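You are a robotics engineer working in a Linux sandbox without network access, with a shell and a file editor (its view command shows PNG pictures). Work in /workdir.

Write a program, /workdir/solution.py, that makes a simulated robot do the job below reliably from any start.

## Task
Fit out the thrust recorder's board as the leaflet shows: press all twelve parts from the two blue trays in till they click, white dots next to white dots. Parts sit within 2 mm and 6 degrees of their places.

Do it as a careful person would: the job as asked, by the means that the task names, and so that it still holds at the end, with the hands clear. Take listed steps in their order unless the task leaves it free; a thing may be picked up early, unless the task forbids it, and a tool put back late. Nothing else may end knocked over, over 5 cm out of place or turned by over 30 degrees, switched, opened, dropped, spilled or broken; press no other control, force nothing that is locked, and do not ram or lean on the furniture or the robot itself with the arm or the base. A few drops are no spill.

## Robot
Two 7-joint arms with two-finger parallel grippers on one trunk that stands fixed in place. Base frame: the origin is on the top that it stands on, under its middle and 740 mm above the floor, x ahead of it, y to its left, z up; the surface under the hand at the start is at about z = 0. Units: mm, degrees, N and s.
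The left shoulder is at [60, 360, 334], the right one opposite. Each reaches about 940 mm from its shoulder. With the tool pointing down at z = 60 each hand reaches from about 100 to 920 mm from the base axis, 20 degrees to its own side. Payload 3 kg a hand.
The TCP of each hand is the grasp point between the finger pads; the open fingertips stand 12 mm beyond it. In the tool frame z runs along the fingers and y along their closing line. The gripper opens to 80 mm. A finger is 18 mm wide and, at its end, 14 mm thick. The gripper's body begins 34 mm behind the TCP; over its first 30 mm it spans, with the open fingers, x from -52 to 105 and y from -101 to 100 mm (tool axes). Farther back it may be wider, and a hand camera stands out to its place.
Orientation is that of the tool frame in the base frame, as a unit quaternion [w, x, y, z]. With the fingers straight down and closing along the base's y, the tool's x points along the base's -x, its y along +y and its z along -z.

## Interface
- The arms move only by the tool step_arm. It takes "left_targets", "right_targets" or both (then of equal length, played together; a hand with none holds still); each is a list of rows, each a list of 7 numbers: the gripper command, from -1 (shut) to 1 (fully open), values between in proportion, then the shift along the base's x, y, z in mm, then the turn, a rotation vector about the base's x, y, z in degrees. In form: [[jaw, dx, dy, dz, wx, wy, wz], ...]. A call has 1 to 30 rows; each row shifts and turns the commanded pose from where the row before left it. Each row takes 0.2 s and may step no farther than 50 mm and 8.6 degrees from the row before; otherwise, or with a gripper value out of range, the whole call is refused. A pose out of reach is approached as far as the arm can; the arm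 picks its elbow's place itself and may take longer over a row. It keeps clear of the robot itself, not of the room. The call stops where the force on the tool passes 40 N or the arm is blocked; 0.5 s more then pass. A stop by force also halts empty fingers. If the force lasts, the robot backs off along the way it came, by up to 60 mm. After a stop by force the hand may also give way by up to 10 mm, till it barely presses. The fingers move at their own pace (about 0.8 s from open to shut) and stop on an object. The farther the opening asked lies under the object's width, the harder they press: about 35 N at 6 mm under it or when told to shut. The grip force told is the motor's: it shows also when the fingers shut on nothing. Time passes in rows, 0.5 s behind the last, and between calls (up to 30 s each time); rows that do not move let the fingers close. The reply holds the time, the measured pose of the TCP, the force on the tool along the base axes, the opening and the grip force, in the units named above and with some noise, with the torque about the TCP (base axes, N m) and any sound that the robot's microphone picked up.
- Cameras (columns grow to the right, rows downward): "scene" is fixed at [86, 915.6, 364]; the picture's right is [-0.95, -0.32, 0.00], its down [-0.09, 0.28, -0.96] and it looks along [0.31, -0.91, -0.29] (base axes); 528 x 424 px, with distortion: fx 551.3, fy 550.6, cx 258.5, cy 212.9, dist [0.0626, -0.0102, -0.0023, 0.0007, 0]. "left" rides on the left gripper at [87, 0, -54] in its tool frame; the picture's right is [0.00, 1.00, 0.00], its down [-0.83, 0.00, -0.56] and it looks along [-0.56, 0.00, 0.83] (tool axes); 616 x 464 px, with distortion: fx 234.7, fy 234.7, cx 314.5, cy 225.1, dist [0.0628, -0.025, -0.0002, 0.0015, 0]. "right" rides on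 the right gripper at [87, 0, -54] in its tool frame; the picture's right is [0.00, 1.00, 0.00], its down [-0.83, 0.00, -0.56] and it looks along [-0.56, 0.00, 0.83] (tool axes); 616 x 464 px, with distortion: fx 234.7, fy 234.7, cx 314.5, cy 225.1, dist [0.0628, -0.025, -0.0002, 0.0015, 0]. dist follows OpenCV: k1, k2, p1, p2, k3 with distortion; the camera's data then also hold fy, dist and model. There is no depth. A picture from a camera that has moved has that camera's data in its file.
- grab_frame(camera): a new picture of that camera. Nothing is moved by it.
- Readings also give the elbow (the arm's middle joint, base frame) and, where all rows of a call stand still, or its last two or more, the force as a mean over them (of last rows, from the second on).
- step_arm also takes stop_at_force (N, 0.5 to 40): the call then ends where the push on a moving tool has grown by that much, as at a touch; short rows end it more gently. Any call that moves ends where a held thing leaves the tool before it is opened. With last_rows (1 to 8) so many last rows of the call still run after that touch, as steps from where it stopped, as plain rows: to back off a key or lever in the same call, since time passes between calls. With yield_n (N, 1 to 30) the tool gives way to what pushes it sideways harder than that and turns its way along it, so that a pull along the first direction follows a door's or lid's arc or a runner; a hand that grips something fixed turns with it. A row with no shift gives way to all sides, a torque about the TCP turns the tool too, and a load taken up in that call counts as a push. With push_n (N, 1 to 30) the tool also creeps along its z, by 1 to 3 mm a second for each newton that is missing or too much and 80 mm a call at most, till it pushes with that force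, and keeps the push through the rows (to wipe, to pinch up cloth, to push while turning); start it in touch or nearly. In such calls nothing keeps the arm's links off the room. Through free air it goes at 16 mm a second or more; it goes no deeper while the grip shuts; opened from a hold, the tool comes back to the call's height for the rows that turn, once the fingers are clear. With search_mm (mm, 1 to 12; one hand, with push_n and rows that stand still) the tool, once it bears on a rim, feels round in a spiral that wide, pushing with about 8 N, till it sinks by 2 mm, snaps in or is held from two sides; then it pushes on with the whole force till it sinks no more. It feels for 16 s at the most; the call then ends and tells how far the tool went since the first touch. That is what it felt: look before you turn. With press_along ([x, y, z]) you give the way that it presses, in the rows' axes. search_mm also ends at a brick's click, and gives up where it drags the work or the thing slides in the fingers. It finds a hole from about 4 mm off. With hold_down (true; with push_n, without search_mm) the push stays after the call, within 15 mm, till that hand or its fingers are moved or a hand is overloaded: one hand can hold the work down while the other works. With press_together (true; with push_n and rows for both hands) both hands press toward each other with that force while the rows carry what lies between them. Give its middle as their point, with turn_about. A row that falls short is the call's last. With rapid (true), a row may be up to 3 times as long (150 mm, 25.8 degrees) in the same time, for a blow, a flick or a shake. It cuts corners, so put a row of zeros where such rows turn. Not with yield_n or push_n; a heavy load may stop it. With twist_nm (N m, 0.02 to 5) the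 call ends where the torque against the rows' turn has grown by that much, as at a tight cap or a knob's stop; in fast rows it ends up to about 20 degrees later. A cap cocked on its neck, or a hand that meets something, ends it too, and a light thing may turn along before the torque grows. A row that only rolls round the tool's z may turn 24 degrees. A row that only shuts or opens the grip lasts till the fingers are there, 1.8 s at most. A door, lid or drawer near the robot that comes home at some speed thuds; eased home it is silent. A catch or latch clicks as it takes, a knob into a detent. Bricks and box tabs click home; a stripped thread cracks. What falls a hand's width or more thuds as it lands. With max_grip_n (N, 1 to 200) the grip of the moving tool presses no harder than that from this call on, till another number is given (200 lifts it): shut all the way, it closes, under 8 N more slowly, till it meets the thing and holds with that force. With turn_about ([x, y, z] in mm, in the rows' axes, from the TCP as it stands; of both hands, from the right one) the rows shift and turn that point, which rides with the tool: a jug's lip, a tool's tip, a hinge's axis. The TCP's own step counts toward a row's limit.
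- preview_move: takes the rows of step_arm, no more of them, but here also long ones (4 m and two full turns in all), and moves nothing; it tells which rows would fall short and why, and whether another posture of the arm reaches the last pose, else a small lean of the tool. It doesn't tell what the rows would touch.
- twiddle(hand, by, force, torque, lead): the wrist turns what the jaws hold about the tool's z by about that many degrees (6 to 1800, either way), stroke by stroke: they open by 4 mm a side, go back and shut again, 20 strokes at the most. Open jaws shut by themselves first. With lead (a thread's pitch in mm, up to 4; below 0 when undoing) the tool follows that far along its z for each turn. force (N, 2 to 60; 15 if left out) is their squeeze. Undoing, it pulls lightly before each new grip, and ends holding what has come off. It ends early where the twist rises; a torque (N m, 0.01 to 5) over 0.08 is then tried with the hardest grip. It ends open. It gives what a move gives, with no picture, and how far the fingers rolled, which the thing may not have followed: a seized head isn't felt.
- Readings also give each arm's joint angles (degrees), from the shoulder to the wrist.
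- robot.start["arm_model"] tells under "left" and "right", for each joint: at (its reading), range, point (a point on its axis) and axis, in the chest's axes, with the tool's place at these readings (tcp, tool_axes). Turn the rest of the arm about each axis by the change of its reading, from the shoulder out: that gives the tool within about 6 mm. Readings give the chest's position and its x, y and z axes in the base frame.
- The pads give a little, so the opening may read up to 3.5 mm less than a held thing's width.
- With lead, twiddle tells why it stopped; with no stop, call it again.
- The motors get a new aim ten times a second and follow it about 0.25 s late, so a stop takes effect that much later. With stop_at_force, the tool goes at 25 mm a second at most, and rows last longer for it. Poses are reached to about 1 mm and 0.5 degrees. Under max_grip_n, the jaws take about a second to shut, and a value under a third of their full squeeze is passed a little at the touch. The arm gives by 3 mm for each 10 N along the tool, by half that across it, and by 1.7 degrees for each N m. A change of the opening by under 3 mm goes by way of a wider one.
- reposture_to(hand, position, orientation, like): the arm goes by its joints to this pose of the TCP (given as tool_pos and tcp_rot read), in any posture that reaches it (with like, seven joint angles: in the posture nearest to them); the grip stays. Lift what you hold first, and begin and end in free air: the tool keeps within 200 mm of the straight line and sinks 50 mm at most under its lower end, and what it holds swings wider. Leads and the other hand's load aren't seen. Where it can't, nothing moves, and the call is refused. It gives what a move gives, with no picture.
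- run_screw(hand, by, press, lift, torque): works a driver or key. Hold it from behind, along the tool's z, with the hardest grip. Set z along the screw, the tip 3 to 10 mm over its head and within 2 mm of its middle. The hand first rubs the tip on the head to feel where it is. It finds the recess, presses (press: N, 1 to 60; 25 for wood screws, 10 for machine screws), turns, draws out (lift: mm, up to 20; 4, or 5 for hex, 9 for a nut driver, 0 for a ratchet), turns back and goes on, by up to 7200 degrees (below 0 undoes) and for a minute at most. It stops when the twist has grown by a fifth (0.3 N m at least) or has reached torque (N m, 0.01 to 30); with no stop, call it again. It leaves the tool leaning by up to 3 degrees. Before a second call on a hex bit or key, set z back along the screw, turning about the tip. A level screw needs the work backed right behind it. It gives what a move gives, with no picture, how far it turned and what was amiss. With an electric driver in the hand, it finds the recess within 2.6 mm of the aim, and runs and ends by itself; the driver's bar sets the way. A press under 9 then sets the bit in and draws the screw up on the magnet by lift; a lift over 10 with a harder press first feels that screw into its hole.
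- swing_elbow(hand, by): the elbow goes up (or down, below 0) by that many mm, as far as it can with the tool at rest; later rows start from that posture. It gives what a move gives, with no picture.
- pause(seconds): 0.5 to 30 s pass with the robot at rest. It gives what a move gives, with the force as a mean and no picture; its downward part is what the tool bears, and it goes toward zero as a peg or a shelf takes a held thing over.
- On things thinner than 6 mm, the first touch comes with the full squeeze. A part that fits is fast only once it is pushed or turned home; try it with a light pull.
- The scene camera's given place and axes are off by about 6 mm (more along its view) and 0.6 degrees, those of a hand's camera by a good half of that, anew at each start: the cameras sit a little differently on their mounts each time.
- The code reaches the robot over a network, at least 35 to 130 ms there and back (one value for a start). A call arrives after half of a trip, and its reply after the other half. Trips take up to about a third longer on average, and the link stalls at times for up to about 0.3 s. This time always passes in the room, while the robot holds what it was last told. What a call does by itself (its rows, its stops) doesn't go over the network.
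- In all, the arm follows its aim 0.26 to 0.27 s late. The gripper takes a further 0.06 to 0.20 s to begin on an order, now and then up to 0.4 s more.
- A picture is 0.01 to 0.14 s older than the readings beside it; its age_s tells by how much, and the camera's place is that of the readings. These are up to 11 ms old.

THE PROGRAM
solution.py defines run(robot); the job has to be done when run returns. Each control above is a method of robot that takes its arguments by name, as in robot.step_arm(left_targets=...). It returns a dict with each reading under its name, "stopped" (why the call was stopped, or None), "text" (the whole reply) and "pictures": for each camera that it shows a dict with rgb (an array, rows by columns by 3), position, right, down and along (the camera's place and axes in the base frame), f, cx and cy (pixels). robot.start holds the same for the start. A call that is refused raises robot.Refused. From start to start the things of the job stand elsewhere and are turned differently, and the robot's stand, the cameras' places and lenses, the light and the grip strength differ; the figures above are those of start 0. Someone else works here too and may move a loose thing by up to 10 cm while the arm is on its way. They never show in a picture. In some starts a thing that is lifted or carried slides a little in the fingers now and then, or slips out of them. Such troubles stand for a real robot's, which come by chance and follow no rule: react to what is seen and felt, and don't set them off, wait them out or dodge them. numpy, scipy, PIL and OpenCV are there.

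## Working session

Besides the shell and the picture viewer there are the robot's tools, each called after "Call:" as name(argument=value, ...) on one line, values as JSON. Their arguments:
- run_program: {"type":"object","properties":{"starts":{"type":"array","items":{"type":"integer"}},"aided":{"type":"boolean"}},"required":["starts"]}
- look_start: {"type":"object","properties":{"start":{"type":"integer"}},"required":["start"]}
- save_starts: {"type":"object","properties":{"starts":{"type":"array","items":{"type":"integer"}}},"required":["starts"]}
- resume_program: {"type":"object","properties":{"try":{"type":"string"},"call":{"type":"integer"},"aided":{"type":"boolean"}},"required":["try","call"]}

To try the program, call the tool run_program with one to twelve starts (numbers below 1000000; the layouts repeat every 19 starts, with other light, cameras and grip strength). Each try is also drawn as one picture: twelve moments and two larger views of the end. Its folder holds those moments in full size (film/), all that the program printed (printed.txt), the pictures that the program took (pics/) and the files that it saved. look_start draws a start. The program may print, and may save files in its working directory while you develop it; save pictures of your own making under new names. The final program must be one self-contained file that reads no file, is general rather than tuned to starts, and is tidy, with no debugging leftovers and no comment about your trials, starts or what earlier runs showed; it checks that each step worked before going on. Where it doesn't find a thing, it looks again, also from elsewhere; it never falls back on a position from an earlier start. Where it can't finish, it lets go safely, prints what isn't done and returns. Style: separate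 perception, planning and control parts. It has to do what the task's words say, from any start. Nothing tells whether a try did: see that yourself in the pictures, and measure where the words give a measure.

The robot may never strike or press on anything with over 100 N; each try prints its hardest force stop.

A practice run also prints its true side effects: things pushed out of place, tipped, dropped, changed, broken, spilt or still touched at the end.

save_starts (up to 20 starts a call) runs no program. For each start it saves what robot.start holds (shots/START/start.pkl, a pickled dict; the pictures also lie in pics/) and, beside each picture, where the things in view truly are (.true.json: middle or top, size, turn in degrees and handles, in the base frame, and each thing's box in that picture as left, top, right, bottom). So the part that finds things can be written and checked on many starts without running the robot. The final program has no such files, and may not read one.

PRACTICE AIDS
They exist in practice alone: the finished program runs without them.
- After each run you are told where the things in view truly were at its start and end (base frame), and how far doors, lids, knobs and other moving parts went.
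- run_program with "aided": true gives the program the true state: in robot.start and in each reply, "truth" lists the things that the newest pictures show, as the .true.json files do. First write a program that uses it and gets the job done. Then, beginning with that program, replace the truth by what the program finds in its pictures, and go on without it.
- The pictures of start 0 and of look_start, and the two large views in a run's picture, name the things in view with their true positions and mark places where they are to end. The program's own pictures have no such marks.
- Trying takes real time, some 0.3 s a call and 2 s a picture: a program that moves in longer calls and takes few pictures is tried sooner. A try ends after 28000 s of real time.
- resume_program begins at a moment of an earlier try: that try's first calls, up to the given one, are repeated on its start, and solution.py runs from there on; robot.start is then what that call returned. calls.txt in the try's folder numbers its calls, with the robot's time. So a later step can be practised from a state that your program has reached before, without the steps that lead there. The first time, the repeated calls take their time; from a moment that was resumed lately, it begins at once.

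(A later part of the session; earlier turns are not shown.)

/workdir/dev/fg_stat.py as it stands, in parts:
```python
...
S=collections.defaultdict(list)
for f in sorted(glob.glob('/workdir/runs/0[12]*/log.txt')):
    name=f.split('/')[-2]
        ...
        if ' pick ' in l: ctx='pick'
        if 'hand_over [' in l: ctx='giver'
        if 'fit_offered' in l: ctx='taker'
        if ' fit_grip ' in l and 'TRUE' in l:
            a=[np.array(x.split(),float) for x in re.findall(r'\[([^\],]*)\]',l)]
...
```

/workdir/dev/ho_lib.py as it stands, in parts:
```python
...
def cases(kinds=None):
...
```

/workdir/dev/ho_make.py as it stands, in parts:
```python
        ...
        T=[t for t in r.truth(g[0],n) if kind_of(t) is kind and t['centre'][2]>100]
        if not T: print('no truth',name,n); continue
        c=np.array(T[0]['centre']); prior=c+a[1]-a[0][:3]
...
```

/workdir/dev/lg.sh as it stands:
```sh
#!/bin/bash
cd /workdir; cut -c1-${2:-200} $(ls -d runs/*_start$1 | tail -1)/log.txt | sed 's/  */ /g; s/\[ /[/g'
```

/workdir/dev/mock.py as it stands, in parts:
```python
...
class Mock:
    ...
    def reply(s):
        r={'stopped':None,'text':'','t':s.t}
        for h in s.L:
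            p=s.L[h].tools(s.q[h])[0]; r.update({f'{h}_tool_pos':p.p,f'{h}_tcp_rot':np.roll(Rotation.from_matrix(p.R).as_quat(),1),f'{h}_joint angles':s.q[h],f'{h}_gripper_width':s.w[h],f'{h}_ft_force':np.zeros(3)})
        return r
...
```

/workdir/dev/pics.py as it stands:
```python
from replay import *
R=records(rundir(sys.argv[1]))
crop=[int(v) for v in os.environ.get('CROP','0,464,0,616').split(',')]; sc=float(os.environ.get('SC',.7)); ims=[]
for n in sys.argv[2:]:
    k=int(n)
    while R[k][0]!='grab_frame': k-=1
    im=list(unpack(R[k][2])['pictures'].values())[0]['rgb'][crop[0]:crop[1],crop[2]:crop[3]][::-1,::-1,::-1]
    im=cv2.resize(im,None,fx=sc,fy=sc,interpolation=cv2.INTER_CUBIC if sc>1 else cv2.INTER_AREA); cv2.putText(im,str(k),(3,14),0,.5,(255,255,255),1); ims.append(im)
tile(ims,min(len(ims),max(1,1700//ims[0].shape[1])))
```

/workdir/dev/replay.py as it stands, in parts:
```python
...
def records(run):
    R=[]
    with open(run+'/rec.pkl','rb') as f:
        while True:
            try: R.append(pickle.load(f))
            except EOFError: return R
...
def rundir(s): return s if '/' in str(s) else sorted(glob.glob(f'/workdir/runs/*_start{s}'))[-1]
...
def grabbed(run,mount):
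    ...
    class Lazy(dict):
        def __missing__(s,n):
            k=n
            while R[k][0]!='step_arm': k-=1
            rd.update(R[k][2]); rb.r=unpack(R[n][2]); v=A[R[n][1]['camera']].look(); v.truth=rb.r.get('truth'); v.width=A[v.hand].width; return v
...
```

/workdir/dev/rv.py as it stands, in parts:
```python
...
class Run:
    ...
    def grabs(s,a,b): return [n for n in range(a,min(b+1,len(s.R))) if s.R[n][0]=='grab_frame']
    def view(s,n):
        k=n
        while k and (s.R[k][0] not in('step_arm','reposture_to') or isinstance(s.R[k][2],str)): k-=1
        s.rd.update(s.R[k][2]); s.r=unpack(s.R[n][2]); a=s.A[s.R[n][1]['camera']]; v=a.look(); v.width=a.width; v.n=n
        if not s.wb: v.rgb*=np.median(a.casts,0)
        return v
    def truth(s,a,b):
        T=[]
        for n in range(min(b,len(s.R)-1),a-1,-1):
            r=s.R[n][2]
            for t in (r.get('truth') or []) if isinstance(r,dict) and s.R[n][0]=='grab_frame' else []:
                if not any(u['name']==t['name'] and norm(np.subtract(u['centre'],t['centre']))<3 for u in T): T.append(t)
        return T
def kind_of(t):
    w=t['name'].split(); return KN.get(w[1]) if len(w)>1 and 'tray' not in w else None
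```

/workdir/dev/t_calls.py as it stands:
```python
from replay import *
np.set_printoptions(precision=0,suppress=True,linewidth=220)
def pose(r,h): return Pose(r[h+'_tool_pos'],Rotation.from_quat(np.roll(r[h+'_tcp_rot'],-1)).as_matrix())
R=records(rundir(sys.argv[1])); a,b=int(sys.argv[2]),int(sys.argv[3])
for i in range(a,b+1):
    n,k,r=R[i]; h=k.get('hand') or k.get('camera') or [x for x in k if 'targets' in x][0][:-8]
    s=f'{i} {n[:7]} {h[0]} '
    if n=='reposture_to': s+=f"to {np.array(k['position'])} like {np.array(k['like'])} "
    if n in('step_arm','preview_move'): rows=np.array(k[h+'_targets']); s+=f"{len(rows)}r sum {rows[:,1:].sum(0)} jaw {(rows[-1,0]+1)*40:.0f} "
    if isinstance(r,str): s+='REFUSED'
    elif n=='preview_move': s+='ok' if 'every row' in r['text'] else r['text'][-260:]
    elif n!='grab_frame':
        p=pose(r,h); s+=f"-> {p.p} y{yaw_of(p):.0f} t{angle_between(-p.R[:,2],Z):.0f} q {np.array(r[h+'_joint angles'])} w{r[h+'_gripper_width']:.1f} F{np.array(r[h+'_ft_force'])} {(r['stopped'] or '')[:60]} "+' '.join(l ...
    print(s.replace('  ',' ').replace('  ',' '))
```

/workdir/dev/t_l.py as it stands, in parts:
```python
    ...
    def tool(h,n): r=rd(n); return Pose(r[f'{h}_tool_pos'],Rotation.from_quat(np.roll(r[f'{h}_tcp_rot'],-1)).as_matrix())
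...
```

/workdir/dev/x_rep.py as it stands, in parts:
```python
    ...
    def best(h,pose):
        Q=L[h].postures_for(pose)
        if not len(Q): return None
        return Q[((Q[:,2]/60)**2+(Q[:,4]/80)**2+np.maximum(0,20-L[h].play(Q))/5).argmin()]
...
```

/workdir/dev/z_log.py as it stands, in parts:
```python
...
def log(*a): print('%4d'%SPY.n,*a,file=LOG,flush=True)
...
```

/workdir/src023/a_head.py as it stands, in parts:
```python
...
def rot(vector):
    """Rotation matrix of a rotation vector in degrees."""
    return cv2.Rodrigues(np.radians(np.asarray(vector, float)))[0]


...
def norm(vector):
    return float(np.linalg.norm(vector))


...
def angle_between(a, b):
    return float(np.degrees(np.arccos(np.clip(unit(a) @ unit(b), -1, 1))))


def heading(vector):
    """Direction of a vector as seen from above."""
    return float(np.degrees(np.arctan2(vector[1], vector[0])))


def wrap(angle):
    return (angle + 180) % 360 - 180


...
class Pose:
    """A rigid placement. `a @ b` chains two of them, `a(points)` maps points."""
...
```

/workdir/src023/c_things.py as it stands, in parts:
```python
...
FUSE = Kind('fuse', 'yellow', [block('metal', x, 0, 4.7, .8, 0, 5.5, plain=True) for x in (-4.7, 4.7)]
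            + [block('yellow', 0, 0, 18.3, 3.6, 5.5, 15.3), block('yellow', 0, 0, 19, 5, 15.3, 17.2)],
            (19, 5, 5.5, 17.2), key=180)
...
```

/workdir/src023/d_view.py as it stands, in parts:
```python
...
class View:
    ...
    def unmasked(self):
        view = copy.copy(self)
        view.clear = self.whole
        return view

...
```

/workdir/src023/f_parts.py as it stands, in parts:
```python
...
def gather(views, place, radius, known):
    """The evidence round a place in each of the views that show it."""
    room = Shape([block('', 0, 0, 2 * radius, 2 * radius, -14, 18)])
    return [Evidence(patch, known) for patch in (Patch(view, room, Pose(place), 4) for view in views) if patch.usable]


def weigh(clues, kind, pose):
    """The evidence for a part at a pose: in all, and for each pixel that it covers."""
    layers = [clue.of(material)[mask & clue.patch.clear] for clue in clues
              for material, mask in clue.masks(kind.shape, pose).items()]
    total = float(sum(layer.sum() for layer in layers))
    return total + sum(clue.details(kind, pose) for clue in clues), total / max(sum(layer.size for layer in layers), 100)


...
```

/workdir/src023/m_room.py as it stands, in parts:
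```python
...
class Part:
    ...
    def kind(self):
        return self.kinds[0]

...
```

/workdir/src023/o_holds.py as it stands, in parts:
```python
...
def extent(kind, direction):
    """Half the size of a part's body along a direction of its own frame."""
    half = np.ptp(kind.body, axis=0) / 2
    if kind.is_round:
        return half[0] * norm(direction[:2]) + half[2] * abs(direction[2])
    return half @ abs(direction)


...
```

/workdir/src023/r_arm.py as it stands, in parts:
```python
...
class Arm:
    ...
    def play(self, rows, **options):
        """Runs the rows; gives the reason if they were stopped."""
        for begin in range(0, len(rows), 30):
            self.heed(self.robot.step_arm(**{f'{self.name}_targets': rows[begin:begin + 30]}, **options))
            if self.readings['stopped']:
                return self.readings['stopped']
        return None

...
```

```bash
cd /workdir/dev; export OMP_NUM_THREADS=1; cat > fg_make.py <<'E'
from rv import *
os.makedirs('fg',exist_ok=True)
AX=[Rotation.create_group('O')[i].as_matrix() for i in range(24)]
for f in sorted(glob.glob('/workdir/runs/0[12]*/log.txt')):
    d=os.path.dirname(f); name=os.path.basename(d)
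    if int(name[:3])<17: continue
    L=[re.sub(r'\s+',' ',l).replace('[ ','[').strip() for l in open(f)]; cases=[]; lab=''; ctx=''; last=-99
    for l in L:
        if '=====' in l: lab=l.split()[2]
        if ' pick ' in l: ctx='pick'; tilt=float(l.split(' t')[1].split()[0])
        if 'hand_over [' in l: ctx='giver'
        if 'fit_offered' in l: ctx='taker'
        if ' fit_grip ' in l and lab=='FUSE' and 'TRUE' in l:
            n=int(l.split()[0])
            if n-last>6 and sum(c[0]==ctx for c in cases)<3: cases.append((ctx,n))
            last=n
    if not cases: continue
    try: r=Run(d)
    except Exception as e: print(name,'fail',e); continue
    for ctx,n in cases:
        g=r.grabs(n-3,n)[-1]; v=r.view(g); kind=FUSE
        T=[t for t in r.truth(g,g) if kind_of(t) is kind]
        if not T: print('no truth',name,n); continue
        t=T[0]; c=np.array(t['centre']); best=[]
        clues=gather([v.unmasked()],c,kind.radius+3,())
        for A in AX:
            if abs(2*extent(kind,A[1])-1.3-v.width)>2.6 and not (abs(A[1,2])>.9 and 9<v.width<17.5): continue
            for tl in (0,12,-12,22,-22,33,-33,45,-45,56,-56) if ctx=='pick' else (0,):
                R=v.tool.R@rot(Y*tl)@A
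                mis=abs(angle_between(R[:,2],Z)-t['tilt'])+(abs(wrap(2*(heading(R[:,0])-t['yaw'])))/2 if abs(R[2,0])<.9 else 0)
                if mis<10 and (ctx!='pick' or abs(R[2]).max()>.99): best.append((weigh(clues,kind,Pose(c-R@kind.shape.middle,R))[0],R,tl))
        if not best: print('no pose',name,n,v.width,t); continue
        s,R,tl=max(best,key=first)
        v.rgb=v.rgb.astype(np.float16); v.clear=v.whole
        pickle.dump(dict(kind=kind.name,V={k:(x.p,x.R) if isinstance(x,Pose) else x for k,x in v.__dict__.items()},R=R,true=c,ctx=ctx),open(f'fg/{name}_{n}.pkl','wb'))
        print(name,n,ctx,v.hand,'%.0f'%s,tl,flush=True)
E
time python3 fg_make.py 2>&1 | grep -v "pick\|giver\|taker"; ls fg | wc -l
```

```text
no pose 017_start47 223 17.9 {'name': 'yellow fuse', 'centre': [387.0, -45.0, 56.0], 'size': [19.0, 5.0, 17.0], 'yaw': 86.0, 'tilt': 12, 'foot_top_z': [45.0, 66.0]}
Traceback (most recent call last):
  File "/workdir/dev/fg_make.py", line 10, in <module>
ValueError: could not convert string to float: 'he'
9
real	0m6.102s
user	0m5.248s
sys	0m0.952s
```

```bash
cd /workdir; dev/lg.sh 118 230 | awk '/===== CLOCK/{f=1} f' | grep -v "^ [a-z][a-z][a-z][a-z]\[" | head -130
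```

```text
 435 ===== CLOCK t=643 cpu=139
 441 recognise 1v clock module [297.4 264.5 9.3] y-45 up[-0. -0. 1.] low3.0 s5.1 m0.32 TRUE d[-0.6 -0.5 -2.7] dyaw -0 tilt 1 
 444 recognise 2v clock module [297.6 264.6 12.4] y-45 up[-0. -0. 1.] low6.2 s4.2 m0.31 TRUE d[-0.4 -0.4 0.4] dyaw 0 tilt 1 
 450 pick right [296.3 265.9 23.2] y-225 t12 in part [-1.9 0. 18.3] open 30 cost 1.0
 451 refit 3v [-0.1 0. 1. 0. ] s5.4 TRUE d[-0.5 -0.4 0.1] dyaw 0 tilt 1 
 457 ease_in short -0.9 off [0.1 0.2 0.9] F [0.5 -0.4 -0.3] 
 459 grip w 21.0/22.0 F [-0.4 -0.2 0.1] 
 466 fit_grip [0.2 0.6 -1.2 0. -0.1 -0.4] marks [302, 31] TRUE d[-0.5 0.4 -0.7] dyaw 0 tilt 2 
 466 follow_board False 0.05 [0. 0. 0. 0.] 
 472 search_board 0.23 [591. 120. 0.] 17 
 476 fit_grip [-0. -0. -0. -0. -0.1 -0.2] marks [317, -58] TRUE d[-0.3 0.3 -0.5] dyaw 1 tilt 1 
 476 follow_board False 0.08 [0. 0. 0. 0.] 
 482 search_board 0.15 [505. -99. 0.] 28 
 486 fit_grip [0. 0. -0.1 -0. -0.1 -0.2] marks [313, -154] TRUE d[-0.3 0.3 -1.4] dyaw 0 tilt 1 
 486 follow_board False 0.07 [0. 0. 0. 0.] 
 492 search_board 0.15 [506. -154. 0.] 89 
 496 fit_grip [0. 0. -0.1 -0.1 -0.1 -0.1] marks [299, -100] TRUE d[0.6 1.1 -1.5] dyaw 1 tilt 1 
 496 follow_board False 0.07 [0. 0. 0. 0.] 
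 502 search_board 0.15 [506. -154. 0.] 89 
 506 fit_grip [-0. 0. -0. -0.1 -0.1 -0.1] marks [282, -103] TRUE d[0.5 1. -1. ] dyaw 1 tilt 2 
 506 follow_board False 0.08 [0. 0. 0. 0.] 
 512 search_board 0.14 [454. 186. 0.] -66 
 512 !!! SETBACK in seat the clock module could not be lined up with its socket
 516 fit_grip [-0.2 0.1 0.8 0. -0. -0.4] marks [196, -169] TRUE d[-0. 0.7 -0.5] dyaw 1 tilt 2 
 518 stop row 7 (right hand): TOUCH
 520 put_down [250. 30. 7.] 
 526 make_safe done 
 561 follow_board False 0.15 [0. 0. 0. 0.] 
 561 search_board 0.23 [568. -94. 0.] -48 
 561 search_board 0.20 [201. 1. 0.] 80 
 561 search_board 0.20 [201. 1. 0.] 80 
 561 search_board 0.15 [194. 12. 0.] 64 
 561 search_board 0.15 [286. -23. 0.] -177 
 561 search_board 0.16 [202. -217. 0.] -12 
 561 search_board 0.23 [568. -94. 0.] -48 
 561 search_board 0.19 [117. 243. 0.] -158 
 561 search_board 0.13 [408. 193. 0.] -16 
 561 search_board 0.14 [391. 509. 0.] 68 
 561 note_all leaflet [561. 2. 0.] trays [[401.0, -104.0]]
 561 ===== CLOCK t=800 cpu=213
 565 recognise 1v clock module [248.7 29.9 7.7] y-90 up[0. -0. 1.] low1.4 s5.7 m0.24 TRUE d[-0.3 -0.1 1.7] dyaw -0 tilt 0 
 568 recognise 2v clock module [248.7 29.9 6.4] y-90 up[-0. -0. 1.] low0.2 s4.5 m0.26 TRUE d[-0.3 -0.1 0.4] dyaw -0 tilt 0 
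 572 pick left [248.7 29.9 18. ] y-0 t0 in part [0. 0. 17.7] open 32 cost 0.0
 573 refit 3v [-0. -0.1 -0.2 -0.3] s4.8 TRUE d[-0.3 -0.2 0.4] dyaw -1 tilt 0 
 579 ease_in short 0.3 off [-0.9 0.2 -0.3] F [0.5 -0.2 -0.7] 
 581 grip w 23.1/24.0 F [0.1 0.1 -0.2] 
 584 stop row 5 (left hand): the force on the tool passed its limit at 41 N (the readings are from after the stop)
 584 !!! SETBACK in try_travel the left hand did not get where it was sent (stopped in row 5 (left hand): the force on the tool passed its limit at 41 N (the readings are from after the stop); the commanded pose is now the measure
 590 fit_grip [-0. 0.2 -0.8 -0. -0. 0.4] marks [499, -154] TRUE d[0.5 -0.5 -0.7] dyaw 0 tilt 0 
 592 stop row 4 (left hand): TOUCH
 594 put_down [251. 48. 19.] 
 599 make_safe done 
 631 swing [-1. -2. -0. 133. -1. 84. -1.] off [13. -0. -13. 0. -0. -0. 1.] 
 634 follow_board False 0.19 [0. 0. 0. 0.] 
 634 search_board 0.20 [205. 19. 0.] 84 
 634 search_board 0.18 [365. 40. 0.] -90 
 634 search_board 0.18 [365. 40. 0.] -90 
 634 search_board 0.19 [117. 243. 0.] -158 
 634 search_board 0.12 [383. 113. 0.] 85 
 634 search_board 0.21 [515. 552. 0.] -90 
 634 search_board 0.20 [205. 19. 0.] 84 
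 634 search_board 0.17 [169. -266. 0.] 58 
 634 search_board 0.16 [205. 15. 0.] 88 
 634 search_board 0.14 [222. -210. 0.] -33 
 634 note_all leaflet [560. 0. 0.] trays [[405.0, -112.0]]
 634 ===== CLOCK t=915 cpu=268
 638 recognise 1v clock module [250.2 49.5 8.2] y179 up[0. 0. 1.] low2.0 s5.7 m0.26 TRUE d[0.2 -0.5 2.2] dyaw 0 tilt 0 
 641 recognise 2v clock module [250.2 49.6 6.4] y179 up[-0. 0. 1.] low0.1 s4.7 m0.25 TRUE d[0.2 -0.4 0.4] dyaw -0 tilt 0 
 652 pick left [250.2 49.6 17.9] y-91 t0 in part [0. 0. 17.7] open 32 cost 0.0
 653 refit 1v [0.2 -0.4 0. -0.1] s4.3 TRUE d[0.4 -0.9 0.5] dyaw -0 tilt 0 
 659 stop row 3 (left hand): TOUCH
 660 ease_in short 8.3 off [-0.7 -0.3 -8.3] F [-5.4 -0.2 1. ] 
 662 refit 2v [-0. 0.2 0. 0. ] s4.3 TRUE d[0.4 -0.7 0.5] dyaw -0 tilt 0 
 664 ease_in short 0.2 off [-0.4 0.8 -0.2] F [0. 0.1 1.2] 
 666 grip w 22.9/24.0 F [-0.4 0.4 3.2] 
 673 fit_grip [0. 0.2 -0.3 0. -0.1 0.2] marks [498, -159] TRUE d[-0.4 0.3 -0.8] dyaw 0 tilt 0 
 673 follow_board True 0.31 [-0.7 0.3 0. 0.1] 
 678 stop row 5 (left hand): the force on the tool passed its limit at 43 N (the readings are from after the stop)
 678 !!! SETBACK in press the left hand did not get where it was sent (stopped in row 5 (left hand): the force on the tool passed its limit at 43 N (the readings are from after the stop); the commanded pose is now the measured one
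 682 swing [83. -2. -25. 163. -3. 19. -29.] off [-18. 0. 18. 0. 2. -0. -1.] 
 685 fit_grip [-0. 0.3 -1.8 0. -0.2 -0.9] marks [235, -150] TRUE d[-0.3 0.3 -0.8] dyaw 1 tilt 7 
 687 stop row 5 (left hand): TOUCH
 689 put_down [249. 50. 15.] 
 695 make_safe done 
 729 follow_board False 0.19 [0. 0. 0. 0.] 
 729 search_board 0.19 [365. 39. 0.] -91 
 729 search_board 0.18 [365. 38. 0.] -90 
 729 search_board 0.19 [365. 39. 0.] -91 
 729 search_board 0.18 [365. 38. 0.] -90 
 729 search_board 0.17 [117. 242. 0.] -156 
 729 search_board 0.13 [339. 153. 0.] 180 
 729 search_board 0.15 [343. 474. 0.] -4 
 729 search_board 0.17 [192. 25. 0.] 70 
 729 search_board 0.20 [200. 10. 0.] 85 
 729 search_board 0.14 [310. -123. 0.] 153 
 729 note_all leaflet [561. -1. 0.] trays [[408.0, -115.0]]
 729 ===== CLOCK t=1061 cpu=320
 733 recognise 1v clock module [245.7 44.3 5.8] y-169 up[0. 0. 1.] low-0.5 s6.0 m0.24 TRUE d[-0.3 0.3 -0.2] dyaw -1 tilt 0 
 736 recognise 2v clock module [245.7 44.2 6.9] y-169 up[-0. 0. 1.] low0.6 s4.6 m0.23 TRUE d[-0.3 0.2 0.9] dyaw -1 tilt 0 
 746 pick left [245.7 44.3 18.1] y-79 t0 in part [0. 0. 17.7] open 32 cost 0.0
 747 refit 1v [0.1 0.1 -0. -0.2] s4.3 TRUE d[-0.2 0.3 0.6] dyaw -1 tilt 0 
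 754 ease_in short 0.8 off [0.4 -0.3 -0.8] F [-2.4 1.7 1.5] 
 756 grip w 22.6/24.0 F [-2.3 -0.2 1.5] 
 763 fit_grip [-0. 0.2 -0. 0. -0. 0.2] marks [494, -142] TRUE d[-0.3 -0.1 -0.1] dyaw 0 tilt 1 
 763 follow_board True 0.31 [-0. 0.1 0.1 -0. ] 
 770 stop row 2 (left hand): the force on the tool passed its limit at 43 N (the readings are from after the stop)
 771 press False h10.4 [364.6 54. 38.4] y0 t0 10.4/5 11.7/2 side [-0.4 -0.9] F [1. 1.] 
 772 is_held_down False [0.4 -0.5 0.9] 
 776 fit_grip [-4.6 0.4 -0. 0.1 -0. 0. ] marks [-154, -111] TRUE d[-4.6 0.3 2.1] dyaw 0 tilt 8 
 776 follow_board True 0.32 [-0.2 -0.3 -0.1 0. ] 
 779 fit_grip [-0. -0. 0. 0.1 -0. 0.1] marks [-160, -102] TRUE d[-4.6 0.1 1.6] dyaw 0 tilt 8 
 779 follow_board True 0.33 [0.1 0.1 0.1 -0. ] 
 786 press False h8.9 [360.1 53.7 38.5] y0 t0 8.9/22 9.2/20 side [-0. -1.] F [3. 4.] 
 787 is_held_down False [-1. 0.4 11.1] 
 792 fit_grip [0. 0.4 -2.8 0. -0. -0.1] marks [-53, -129] TRUE d[-0.6 0.7 -1.1] dyaw 0 tilt 8 
 792 follow_board True 0.30 [-0.2 0.1 -0.1 0.1] 
 795 stop row 5 (left hand): the force on the tool passed its limit at 40 N (the readings are from after the stop)
 795 !!! SETBACK in press the left hand did not get where it was sent (stopped in row 5 (left hand): the force on the tool passed its limit at 40 N (the readings are from after the stop); the commanded pose is now the measured one
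 802 fit_grip [0. -0. -0.4 0.1 0. 0.1] marks [-125, -114] TRUE d[-0.3 0.9 -1.3] dyaw -0 tilt 8 
 804 stop row 7 (left hand): TOUCH
 806 put_down [251. 50. 9.] 
 811 make_safe done 
 845 follow_board False 0.15 [0. 0. 0. 0.] 
 845 search_board 0.13 [373. 177. 0.] 177 
 845 search_board 0.22 [203. 19. 0.] 84 
 845 search_board 0.13 [373. 177. 0.] 177 
 845 search_board 0.19 [117. 242. 0.] -158 
 845 search_board 0.13 [383. 113. 0.] 86 
 845 search_board 0.14 [344. 562. 0.] 177 
 845 search_board 0.22 [203. 19. 0.] 84 
```

```bash
cd /workdir/dev; export OMP_NUM_THREADS=1; python3 t_calls.py 118 450 467;  CROP=120,420,150,470 SC=1.7 python3 pics.py 118 441 444 451; cp v.png v1.png; SC=.9 python3 pics.py 118 466 472; sed -i "s/if ' pick ' in l: ctx='pick'; tilt=.*/if ' pick l' in l or ' pick r' in l: ctx='pick'/" fg_make.py; (python3 fg_make.py > fg_make.log 2>&1 &)
```

```text
450 step_ar r 3r sum [ -0. -0. -45. -0. 0. 0.] jaw 30 -> [296. 269. 65.] y-225 t12 q [ 69. 45. 3. 92. -17. 51. -53.] w29.9 F[-0. 0. 0.] 
451 grab_fr r 
452 step_ar r 4r sum [ -0. -3. -29. 0. -0. -0.] jaw 30 -> [295. 264. 37.] y-225 t12 q [ 69. 47. 3. 93. -18. 47. -51.] w29.9 F[0. 1. 0.] 
453 step_ar r 5r sum [ 2. 2. -1. -0. 0. 0.] jaw 30 -> [295. 267. 36.] y-225 t12 q [ 69. 48. 3. 91. -18. 48. -51.] w29.9 F[ 1. -0. -0.] 
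454 step_ar r 5r sum [ 1. -1. 0. 0. 0. 0.] jaw 30 -> [297. 266. 36.] y-225 t12 q [ 68. 48. 3. 92. -17. 48. -52.] w29.9 F[0. 0. 0.] 
455 step_ar r 5r sum [-1. 0. 0. -0. -0. -0.] jaw 30 -> [296. 266. 36.] y-225 t12 q [ 69. 48. 3. 92. -18. 47. -51.] w29.9 F[-1. 0. -1.] 
456 step_ar r 5r sum [ 1. -1. 0. -0. 0. 0.] jaw 30 -> [296. 266. 36.] y-225 t12 q [ 69. 48. 3. 92. -18. 48. -51.] w29.9 F[-0. 1. -1.] 
457 step_ar r 4r sum [ 0. 0. -12. 0. 0. 0.] jaw 30 -> [296. 266. 23.] y-225 t12 q [ 69. 49. 3. 91. -18. 47. -51.] w29.9 F[ 0. -0. -0.] 
458 step_ar r 2r sum [0. 0. 0. 0. 0. 0.] jaw 0 -> [296. 266. 23.] y-225 t12 q [ 69. 49. 3. 91. -18. 47. -51.] w21.0 F[ 1. 0. -0.] 
459 step_ar r 2r sum [0. 0. 0. 0. 0. 0.] jaw 0 -> [296. 266. 23.] y-225 t12 q [ 69. 49. 3. 91. -18. 47. -51.] w21.0 F[-0. -0. 0.] 
460 step_ar r 6r sum [-2. 2. 42. 0. 0. 0.] jaw 0 -> [294. 267. 65.] y-225 t12 q [ 68. 44. 4. 92. -18. 50. -52.] w21.0 F[ 0. 0. -3.] 
461 preview r 1r sum [ 0. 0. 45. 0. 0. 0.] jaw 0 ok
462 step_ar r 4r sum [ 0. 0. 45. 0. 0. 0.] jaw 0 -> [294. 266. 109.] y-225 t12 q [ 68. 40. 5. 93. -17. 54. -53.] w21.0 F[-0. -1. -2.] 
463 repostu r to [365. 55. 110.] like [ 57. 20. -2. 127. -9. 43. -27.] -> [365. 55. 110.] y-270 t12 q [ 58. 20. -3. 127. -9. 43. -28.] w21.0 F[-0. 0. -2.] 
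464 preview r 2r sum [ 0. 0. -72. 0. -0. 0.] jaw 0 ok
465 step_ar r 4r sum [ 0. 0. -46. 0. -0. 0.] jaw 0 -> [365. 56. 64.] y-270 t12 q [ 58. 26. -3. 126. -10. 38. -26.] w21.0 F[-1. 1. -0.] 
466 grab_fr r 
467 preview r 1r sum [ 0. 0. 46. 0. 0. 0.] jaw 0 ok
```

View /workdir/dev/v1.png

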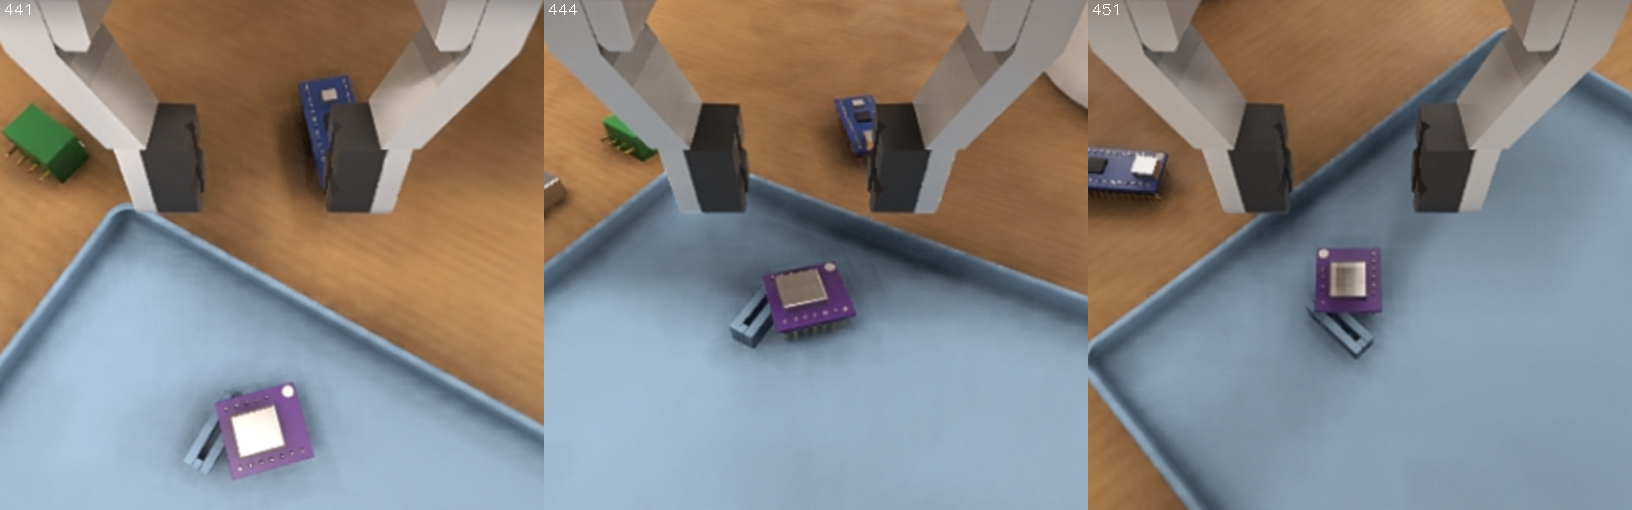

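View /workdir/dev/v.png

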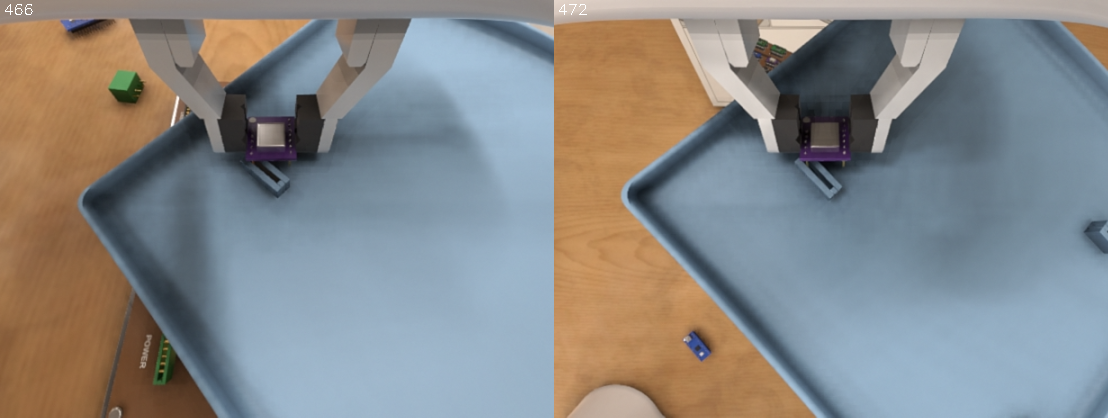

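```bash
cd /workdir/dev; export OMP_NUM_THREADS=1; cat > t_w.py <<'E'
from replay import *
import re
np.set_printoptions(precision=2,suppress=True,linewidth=220)
D=[]
for d in sorted(glob.glob('/workdir/runs/023*'))[:7]:
    R=records(d)
    for l in open(d+'/log.txt'):
        if ' grip w ' in l:
            n=int(l.split()[0]); k=R[n][1]; h=[x for x in k if 'targets' in x][0][:-8]
            a,b=R[n][2],R[n+1][2]
            if R[n+1][0]!='step_arm' or h+'_targets' not in R[n+1][1]: continue
            v=np.r_[b[h+'_ft_force'],b[h+'_torque']]; D.append(v)
            if abs(v[2])>1.3 or norm(v[3:])>.1: print(d[-3:],n,v,b['text'][-400:].replace('\n',' | ') if '118' in d and n==459 else '')
D=np.array(D); print(len(D),np.median(D,0),1.48*np.median(abs(D-np.median(D,0)),0))
R=records(rundir(118))
for n in (457,458,459,460,462,463,465,468): 
    r=R[n][2]; print(n,r.get('right_ft_force'),r.get('right_torque'))
print(R[459][2]['text'])
print(R[459][2].keys())
E
python3 t_w.py; for d in /workdir/runs/*_start{4,23,42,61,80,99}; do [ -f $d/log.txt ] && echo $d && awk '/===== CLOCK/{f=1} f' $d/log.txt | grep -E "pick|grip w|press" | head -3 | cut -c1-150; done
```

```text
118 459 [ 0.5   0.1  -2.7   0.    0.14  0.03] [0.5, 0.1, -2.7] | right_mean force: [0.02, 0.02, -1.78] | right_torque: [0.0, 0.14, 0.03] | right_gripper_width: 21.0 | right_gripper_force: 29.6 | right_joint angles: [68.3, 44.5, 3.9, 92.2, -17.7, 50.4, -51.7] | right_elbow: [159.2, -96.8, 501.5] | right joints allow a turn about the tool's z of: [180.0, -170.0] | chest position: [0.0, 0.1, 334.0] | chest axes: [[1.0, 0.0, 0.0], [0.0, 1.0, 0.0], [0.0, 0.0, 1.0]]
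83 [ 0.    0.   -0.1   0.01  0.    0.  ] [0.59 0.44 0.59 0.03 0.01 0.01]
457 [0.5, -0.4, -0.3] [0.01, -0.01, 0.0]
458 [0.7, 0.0, -0.1] [0.01, 0.01, 0.0]
459 [-0.4, -0.2, 0.1] [-0.02, 0.01, -0.01]
460 [0.5, 0.1, -2.7] [0.0, 0.14, 0.03]
462 [-0.2, -1.0, -1.8] [-0.06, 0.12, 0.03]
463 [-0.3, 0.1, -2.4] [0.05, 0.05, 0.02]
465 [-1.3, 1.4, -0.5] [0.01, -0.13, 0.02]
468 [0.2, -0.2, -2.0] [0.06, 0.15, 0.01]
t: 676.4
left_tool_pos: [349.6, 349.7, 659.7]
left_tcp_rot: [0.0, 0.0, 1.0, 0.0]
left_ft_force: [0.3, 0.0, -0.2]
left_mean force: [0.14, 0.05, 0.1]
left_torque: [-0.02, -0.02, 0.02]
left_gripper_width: 23.2
left_gripper_force: 0.0
left_joint angles: [2.7, -35.8, -0.4, 102.4, -0.2, 113.4, 2.3]
left_elbow: [-59.1, 367.2, 639.5]
right_tool_pos: [296.1, 265.5, 23.3]
right_tcp_rot: [0.041, 0.919, -0.38, 0.099]
right_ft_force: [-0.4, -0.2, 0.1]
right_mean force: [-0.06, -0.68, 0.18]
right_torque: [-0.02, 0.01, -0.01]
right_gripper_width: 21.0
right_gripper_force: 29.5
right_joint angles: [68.8, 49.1, 2.9, 91.0, -18.3, 46.9, -50.9]
right_elbow: [160.5, -83.9, 478.1]
right joints allow a turn about the tool's z of: [190.0, -170.0]
chest position: [0.0, 0.1, 334.0]
chest axes: [[1.0, 0.0, 0.0], [0.0, 1.0, 0.0], [0.0, 0.0, 1.0]]
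dict_keys(['stopped', 'text', 't', 'left_tool_pos', 'left_tcp_rot', 'left_ft_force', 'left_mean force', 'left_torque', 'left_gripper_width', 'left_gripper_force', 'left_joint angles', 'left_elbow', 'right_tool_pos', 'right_tcp_rot', 'right_ft_force', 'right_mean force', 'right_torque', 'right_gripper_width', 'right_gripper_force', 'right_joint angles', 'right_elbow', "right joints allow a turn about the tool's z of", 'chest position', 'chest axes', 'truth', 'pictures'])
/workdir/runs/007_start4
/workdir/runs/015_start4
/workdir/runs/013_start23
/workdir/runs/020_start80
/workdir/runs/021_start99
```

```bash
cd /workdir; cat dev/z_probe9.py; cat dev/mk.sh; dev/lg.sh 120 200 | awk '/===== FUSE/{f=1} f' | grep -v "^ [a-z][a-z][a-z][a-z]\[" | head -64
```

```text
C=[(-60, -56, 12, -1, 2.4, [201.6, 321.7, 37.6], [0.9, 99]), (-45, -62, -12, 1, 2.2, [125.2, 261.1, 37.0], [0.6, 99]), (-30, -56, 25, -1, 1.8, [181.7, 335.7, 48.2], [0.9, 2.6]), (-30, -56, 12, -1, 1.8, [185.2, 341.7, 37.6], [0.9, 2.9]), (-30, -56, -12, 1, 1.8, [135.3, 255.4, 37.6], [0.9, 2.6]), (-45, -56, 12, -1, 1.8, [194.7, 332.8, 37.6], [0.8, 99]), (0, -56, -12, 1, 1.8, [160.9, 251.1, 37.6], [1.2, 2.2]), (-15, -56, 25, -1, 1.3, [171.9, 341.2, 48.2], [1.0, 2.4]), (-45, -56, 0, 1, 0.5, [126.2, 264.3, 26.7], [1.0, 99]), (-45, -56, -12, 1, 0.5, [124.2, 262.3, 37.6], [1.0, 99]), (-45, -56, 25, -1, 0.5, [189.8, 327.9, 48.2], [1.0, 99]), (0, -50, -12, 1, 0.5, [159.4, 251.2, 38.0], [1.7, 2.1]), (-60, -50, 12, -1, 0.1, [200.8, 322.9, 38.0], [1.4, 99]), (15, -56, -12, 1, -0.5, [173.7, 254.1, 37.6], [1.7, 2.2]), (-45, -50, 0, -1, -1.0, [191.6, 331.8, 27.1], [1.1, 99]), (0, -50, 0, 1, -1.1, [159.4, 254.0, 27.1], [1.5, 1.9]), (-60, -50, 0, -1, -1.2, [198.4, 321.5, 27.1], [1.2, 99]), (-60, -45, 0, -1, -2.1, [197.8, 322.7, 27.3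], [1.6, 99]), (0, -45, 0, 1, -2.2, [158.1, 254.0, 27.3], [1.9, 1.9]), (-15, -56, 12, -1, -2.5, [173.7, 347.9, 37.6], [1.0, 2.7]), (-75, -50, 12, -1, -2.5, [205.0, 310.6, 38.0], [1.7, 99]), (-60, -35, 0, -1, -2.7, [196.5, 324.9, 27.5], [99, 99]), (0, -35, 0, 1, -4.0, [155.5, 254.0, 27.5], [99, 1.8]), (-75, -56, 0, 0, -4.1, [157.3, 296.3, 26.7], [1.5, 2.2]), (-45, -45, 0, -1, -4.2, [190.7, 332.7, 27.3], [1.5, 99]), (-15, -50, -12, 1, -5.0, [146.4, 252.0, 38.0], [1.5, 2.3]), (15, -50, 0, 1, -5.1, [171.5, 256.5, 27.1], [1.8, 2.0]), (0, -45, -12, 1, -5.1, [158.1, 251.3, 38.3], [2.2, 2.1]), (-60, -56, 25, -1, -5.3, [195.7, 318.2, 48.2], [1.2, 99]), (-60, -56, -12, 0, -5.4, [149.2, 291.4, 29.3], [1.1, 99]), (15, -50, -12, 1, -5.8, [172.2, 253.8, 38.0], [2.2, 2.2]), (-45, -50, 12, -1, -6.4, [193.6, 333.8, 38.0], [1.3, 99]), (-60, -50, -12, 0, -6.9, [148.5, 292.7, 29.7], [1.5, 99]), (-75, -45, 12, -1, -7.2, [204.6, 311.8, 38.3], [99, 99]), (-60, -45, 12, -1, -7.3, [200.1, 324.0, 38.3], [1.9, 99]), (-75, -56, 25, -1, -7.4, [198.8, 307.4, 48.2], [1.6, 99]), (165, 25, 0, -1, -7.4, [140.9, 256.4, 27.2], [99, 0.6]), (0, -50, 12, 0, -7.8, [159.4, 311.7, 29.7], [1.6, 2.2]), (165, 25, 12, -1, -7.9, [140.1, 253.7, 38.1], [99, 0.9]), (15, -56, -25, 1, -8.4, [171.9, 260.8, 48.2], [2.0, 2.5]), (165, 25, 25, -1, -8.7, [142.0, 260.5, 48.6], [99, 1.4]), (135, 25, -25, 1, -8.8, [184.0, 333.4, 48.6], [99, 0.3]), (135, 25, -12, 1, -8.9, [189.0, 338.4, 38.1], [99, 0.7]), (15, -45, 0, 1, -9.6, [170.2, 256.2, 27.3], [2.2, 1.9]), (-60, -56, -12, 1, -9.8, [115.3, 271.8, 37.6], [1.3, 99]), (-60, -50, -25, 1, -10.1, [120.7, 276.7, 48.6], [1.5, 99]), (135, 25, 0, 1, -10.2, [187.1, 336.4, 27.2], [99, 1.0]), (-75, -56, -12, 0, -10.3, [146.9, 293.5, 29.3], [1.4, 2.2]), (15, -45, -12, 1, -10.4, [170.9, 253.5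, 38.3], [99, 2.1]), (150, 25, -25, 1, -10.4, [174.7, 339.6, 48.6], [99, 0.5]), (-30, -50, -12, 1, -10.5, [134.1, 256.2, 38.0], [1.4, 2.6]), (-30, -50, 12, -1, -10.6, [183.8, 342.4, 38.0], [1.3, 2.9]), (-15, -50, 12, 0, -10.8, [162.0, 310.4, 29.7], [1.4, 2.3]), (150, 25, 25, -1, -11.0, [132.0, 265.5, 48.6], [99, 1.2]), (150, 25, 12, -1, -11.0, [128.4, 259.4, 38.1], [99, 0.7]), (-180, 25, -25, 0, -11.3, [152.9, 307.5, 31.7], [99, 0.6]), (120, 25, 25, 0, -11.4, [148.8, 300.4, 31.7], [99, 1.0]), (-60, -56, 0, 1, -11.4, [117.8, 273.2, 26.7], [1.3, 99]), (150, 25, -12, 1, -11.7, [178.2, 345.6, 38.1], [99, 0.9]), (-75, -50, -12, 0, -11.7, [146.6, 295.0, 29.7], [1.8, 2.2]), (15, -50, 12, 0, -11.8, [156.5, 312.2, 29.7], [2.1, 2.3]), (-30, -50, -25, 1, -11.9, [137.6, 262.3, 48.6], [1.4, 3.0]), (-30, -50, 25, -1, -11.9, [180.3, 336.3, 48.6], [1.3, 2.6]), (-75, -50, 0, 0, -12.0, [156.9, 297.7, 27.1], [99, 2.2]), (0, -35, -12, 1, -12.0, [155.5, 251.3, 38.4], [99, 2.1]), (120, 25, 0, 1, -12.0, [195.2, 327.2, 27.2], [99, 0.8]), (120, 25, -25, 1, -12.0, [191.5, 325.0, 48.6], [99, 0.2]), (-60, -25, 0, -1, -12.0, [195.2, 327.2, 27.2], [99, 99]), (120, 25, -12, 1, -12.0, [197.6, 328.6, 38.1], [99, 0.5]), (-15, -50, 25, -1, -12.2, [170.4, 341.4, 48.6], [1.4, 2.4]), (0, -56, 12, -1, -12.5, [160.9, 350.9, 37.6], [1.4, 2.7]), (135, 25, 25, -1, -12.6, [123.6, 273.0, 48.6], [99, 0.9]), (-75, -45, -12, 0, -12.8, [146.3, 296.2, 29.9], [99, 2.2]), (-45, -50, -25, 1, -12.8, [128.2, 268.3, 48.6], [1.4, 99]), (-180, 25, 0, -1, -13.4, [152.9, 254.0, 27.2], [99, 0.8]), (-180, 25, 12, -1, -13.4, [152.9, 251.2, 38.1], [99, 1.2]), (0, -25, 0, 1, -13.4, [152.9, 254.0, 27.2], [99, 1.7]), (-180, 25, 25, -1, -13.4, [152.9, 258.3, 48.6], [99, 1.6]), (-45, -50, 25, -1, -13.5, [188.7, 328.8, 48.6], [1.4, 99]), (-45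, -50, -12, 1, -13.5, [123.2, 263.4, 38.0], [1.5, 99]), (-45, -50, 0, 1, -13.5, [125.2, 265.4, 27.1], [1.5, 99]), (135, 25, 12, -1, -13.5, [118.6, 268.0, 38.1], [99, 0.5]), (135, 15, -12, 1, -13.6, [187.4, 340.3, 37.3], [99, 0.9]), (0, -25, 25, 0, -13.9, [152.9, 307.5, 31.7], [99, 1.5])]
import re
def run(robot):
    f=Fitter(robot); H=f.hands; H.rise(); out=open('probe.txt','w')
    def go(h,p,yaw,tilt,roll,like):
        q=np.roll(Rotation.from_matrix(hand_turn(yaw,tilt,roll)).as_quat(),1)
        H.arms[h].heed(robot.reposture_to(hand=h,position=p,orientation=q.tolist(),like=like))
    for h in ('right','left'):
        a=H.arms[h]
        if h=='right':
            go(h,[464,-1,444],4,-24,0,[30,7,6,92,16,98,30]); go(h,[215,230,130],0,-50,-12,[57,49,11,82,33,82,58])
        else:
            b=H.arms['right']; go('right',[464,-1,444],4,-24,0,[30,7,6,92,16,98,30]); go('right',[350,-350,660],0,0,0,[2,-36,0,102,0,113,2])
            go(h,[230,280,130],-45,-55,12,[-45,33,70,160,-42,92,36])
        for yaw,tilt,roll,fi,gap,p,st in C:
            if st[h=='right']>50 and (h=='left' or tilt>0): continue
            a.set_opening(80*abs(fi)); tool=Pose(p,hand_turn(yaw,tilt,roll)); away=unit((np.array([156,301,0])-SHOULDERS['left'])*[1,1,0]); res=[]
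            for up in (0,8,17):
                way=[tool.shifted(40*away+70*Z)]+[tool.shifted(up*Z+s*away) for s in range(14,-15,-1)]
                rows=rows_along(a.pose,way,a.jaw,1e4,1e4)
                t=robot.preview_move(**{h+'_targets':rows})['text']
                m=re.search(r'\(row (\d+): ([^;]*);',t)
                res.append('ok' if not m else '%d%s'%(int(m.group(1))-17,'' if 'body' in m.group(2) else '('+m.group(2)[:22]+')'))
            print(h,yaw,tilt,roll,fi,'model',gap,'true',*res,file=out,flush=True)
#!/bin/bash
# usage: mk.sh [extra files]  -> solution.py
cd /workdir; cat src/[a-y]_*.py "$@" > solution.py; python3 -m py_compile solution.py && wc -l solution.py
 221 ===== FUSE t=312 cpu=92
 227 recognise 1v fuse [230.6 -295.9 11.5] y124 up[-0. 1. -0.] low9.0 s4.0 m0.37 TRUE d[-0.4 0.1 5.5] dyaw 0 tilt 87 
 233 recognise 2v fuse [230.6 -295.8 6.8] y124 up[-0. 1. -0.] low4.3 s3.6 m0.35 TRUE d[-0.4 0.2 0.8] dyaw 0 tilt 87 
 236 pick left [237.8 -290.8 17.3] y-146 t0 in part [0. 10.4 17.4] open 27 cost 2.0
 237 refit 3v [-0. -0. 0.2 0. ] s3.4 TRUE d[-0.4 0.2 1.1] dyaw 0 tilt 87 
 239 ease_in short -1.0 off [1. 0.3 1. ] F [0.1 -0.3 -0.6] 
 241 grip w 17.8/19.0 F [-1. 0.2 0.9] 
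 248 fit_grip [-0. -0.1 -7.9 0. -0.4 0.2] marks [0, 0] TRUE d[-0.4 0.1 -8.7] dyaw 0 tilt 87 
 250 stop row 7 (left hand): TOUCH
 252 put_down [250. -190. 15.] 
 252 ===== FUSE t=350 cpu=99
 258 recognise 1v fuse [249. -190.1 7.5] y178 up[-0. 1. -0.] low5.0 s4.1 m0.41 TRUE d[0. -0.1 1.5] dyaw 1 tilt 87 
 259 pv left 1: the arm would meet the other arm; short by 34.0 mm and 0.0 degrees; no clear posture from here
 260 pv left 1: the arm would meet the other arm; short by 40.0 mm and 0.0 degrees; no clear posture from here
 267 recognise 2v fuse [249.1 -190.2 6.5] y177 up[-0. 1. -0.] low4.0 s3.5 m0.35 TRUE d[0.1 -0.2 0.5] dyaw 0 tilt 87 
 267 recognise 2v current module [263.2 -127.2 10.8] y-14 up[-0. -0. 1.] low4.5 s4.0 m0.32 TRUE d[0.2 -0.2 0.8] dyaw -0 tilt 0 
 274 pick left [248.8 -197.4 17.2] y87 t0 in part [0. 10.4 1.3] open 27 cost 0.0
 275 refit 3v [0.1 0. -0.1 -0.1] s4.1 TRUE d[0.2 -0.1 0.7] dyaw 0 tilt 87 
 277 ease_in short 0.3 off [-0.4 -0.7 -0.3] F [-0.3 -0.3 0. ] 
 279 grip w 17.3/19.0 F [-0.2 0.6 -1.2] 
 280 hand_over [350. 0. 140.] [350. -16.9 156.9] y90 t45
 287 fit_grip [-0. 0.1 -6. 0. -0. -0.4] marks [0, 0] TRUE d[-0.7 0.1 -6.6] dyaw 1 tilt 42 
 297 fit_offered [-0.5 -4.2 1. 0.9 1.5 0.3] facing 0 dot 0 TRUE d[-0.2 -0.2 6. ] dyaw 1 tilt 42 
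 303 ease_in short -0.2 off [-0.2 -0.8 0.2] F [-0.3 0. -0.3] 
 305 grip w 18.0/19.0 F [-2.6 0. 0.1] 
 315 fit_grip [0. -0.3 7.2 0.1 0.1 -0.1] marks [0, 0] TRUE d[-3.5 -0.6 3.7] dyaw -1 tilt 5 
 315 follow_board True 0.56 [-0.1 0.2 0.1 0. ] 
 318 fit_grip [0. -0.1 0. 0.1 0.1 -0.2] marks [0, 0] TRUE d[-3.9 -0.1 3.5] dyaw -0 tilt 4 
 318 follow_board True 0.57 [-0.4 -0.6 0. -0. ] 
 334 press False h-3.8 [297.8 -31.9 50.8] y-183 t0 7.3/0 6.3/-0 4.7/-1 3.7/0 2.8/0 1.8/-0 -0.3/-1 -1.5/-0 -2.5/-1 -3.8/0 -3.8/1 side [0.4 1.3] F [0. -1.] 
 335 is_held_down False [0.5 0.2 0.4] 
 339 fit_grip [-6.5 -0.3 0. 0. 0.1 -0.7] marks [0, 0] TRUE d[-10.6 -0.2 -3.3] dyaw 0 tilt 5 
 339 follow_board True 0.57 [0.6 -0.1 -0.2 0. ] 
 342 fit_grip [0.1 -0.5 0. -0. 0. -0.3] marks [0, 0] TRUE d[-10.1 -0.9 -3.4] dyaw 0 tilt 5 
 342 follow_board True 0.55 [0.1 0.2 0.1 -0.1] 
 361 press False h0.1 [304.9 -32.6 43.6] y-184 t0 7.2/1 6.2/-1 5.2/-1 4.1/-0 2.0/-0 1.3/0 0.9/2 1.0/5 0.8/7 0.8/10 0.6/15 0.3/18 0.1/20 0.6/6 side [0.9 -2. ] F [-2. 2.] 
 362 is_held_down False [-0.2 0.7 0.2] 
 366 fit_grip [0.1 -0. 7. -0. 0.1 0.4] marks [0, 0] TRUE d[-4.5 -0.3 3.7] dyaw 0 tilt 4 
 366 follow_board True 0.57 [-0.3 -0. -0. 0.1] 
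 369 fit_grip [0. -0. -0. -0. 0.1 0.1] marks [0, 0] TRUE d[-3.8 -0.3 3.2] dyaw 0 tilt 4 
 369 follow_board True 0.57 [-0.2 0.4 0.1 -0.2] 
 383 press False h-4.7 [298. -31.2 50.5] y-183 t0 6.9/1 5.7/0 4.2/1 3.1/-0 1.2/-0 0.2/0 -0.8/-0 -2.0/-1 -3.5/-0 -4.7/1 -4.7/0 side [0.6 -0.1] F [2. 0.] 
 384 is_held_down False [-0.7 0.1 0.3] 
 385 !!! SETBACK in seat the fuse does not go in as it is held
 385 try_travel NO right [250.1 -189.7 76.8] y87 t1 
 385 try_travel NO right [250. -189.7 76.8] y42 t1 
 385 !!! SETBACK in put_down there is no room to put the fuse down
 385 try_travel NO right [250.1 -189.7 76.8] y87 t1 
 385 try_travel NO right [250. -189.7 76.8] y42 t1 
 385 !!! SETBACK in put_down there is no room to put the fuse down
 385 try_travel NO right [250.1 -189.7 76.8] y87 t1 
 385 try_travel NO right [250. -189.7 76.8] y42 t1 
 385 !!! SETBACK in put_down there is no room to put the fuse down
 385 try_travel NO right [250.1 -189.7 76.8] y87 t1 
 385 try_travel NO right [250. -189.7 76.8] y42 t1 
 385 !!! SETBACK in put_down there is no room to put the fuse down
 385 try_travel NO right [250.1 -189.7 76.8] y87 t1 
 385 try_travel NO right [250. -189.7 76.8] y42 t1 
 385 !!! SETBACK in put_down there is no room to put the fuse down
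 385 try_travel NO right [250.1 -189.7 76.8] y87 t1 
 385 try_travel NO right [250. -189.7 76.8] y42 t1 
 385 !!! SETBACK in put_down there is no room to put the fuse down
 385 try_travel NO right [250.1 -189.7 76.8] y87 t1 
 385 try_travel NO right [250. -189.7 76.8] y42 t1 
```

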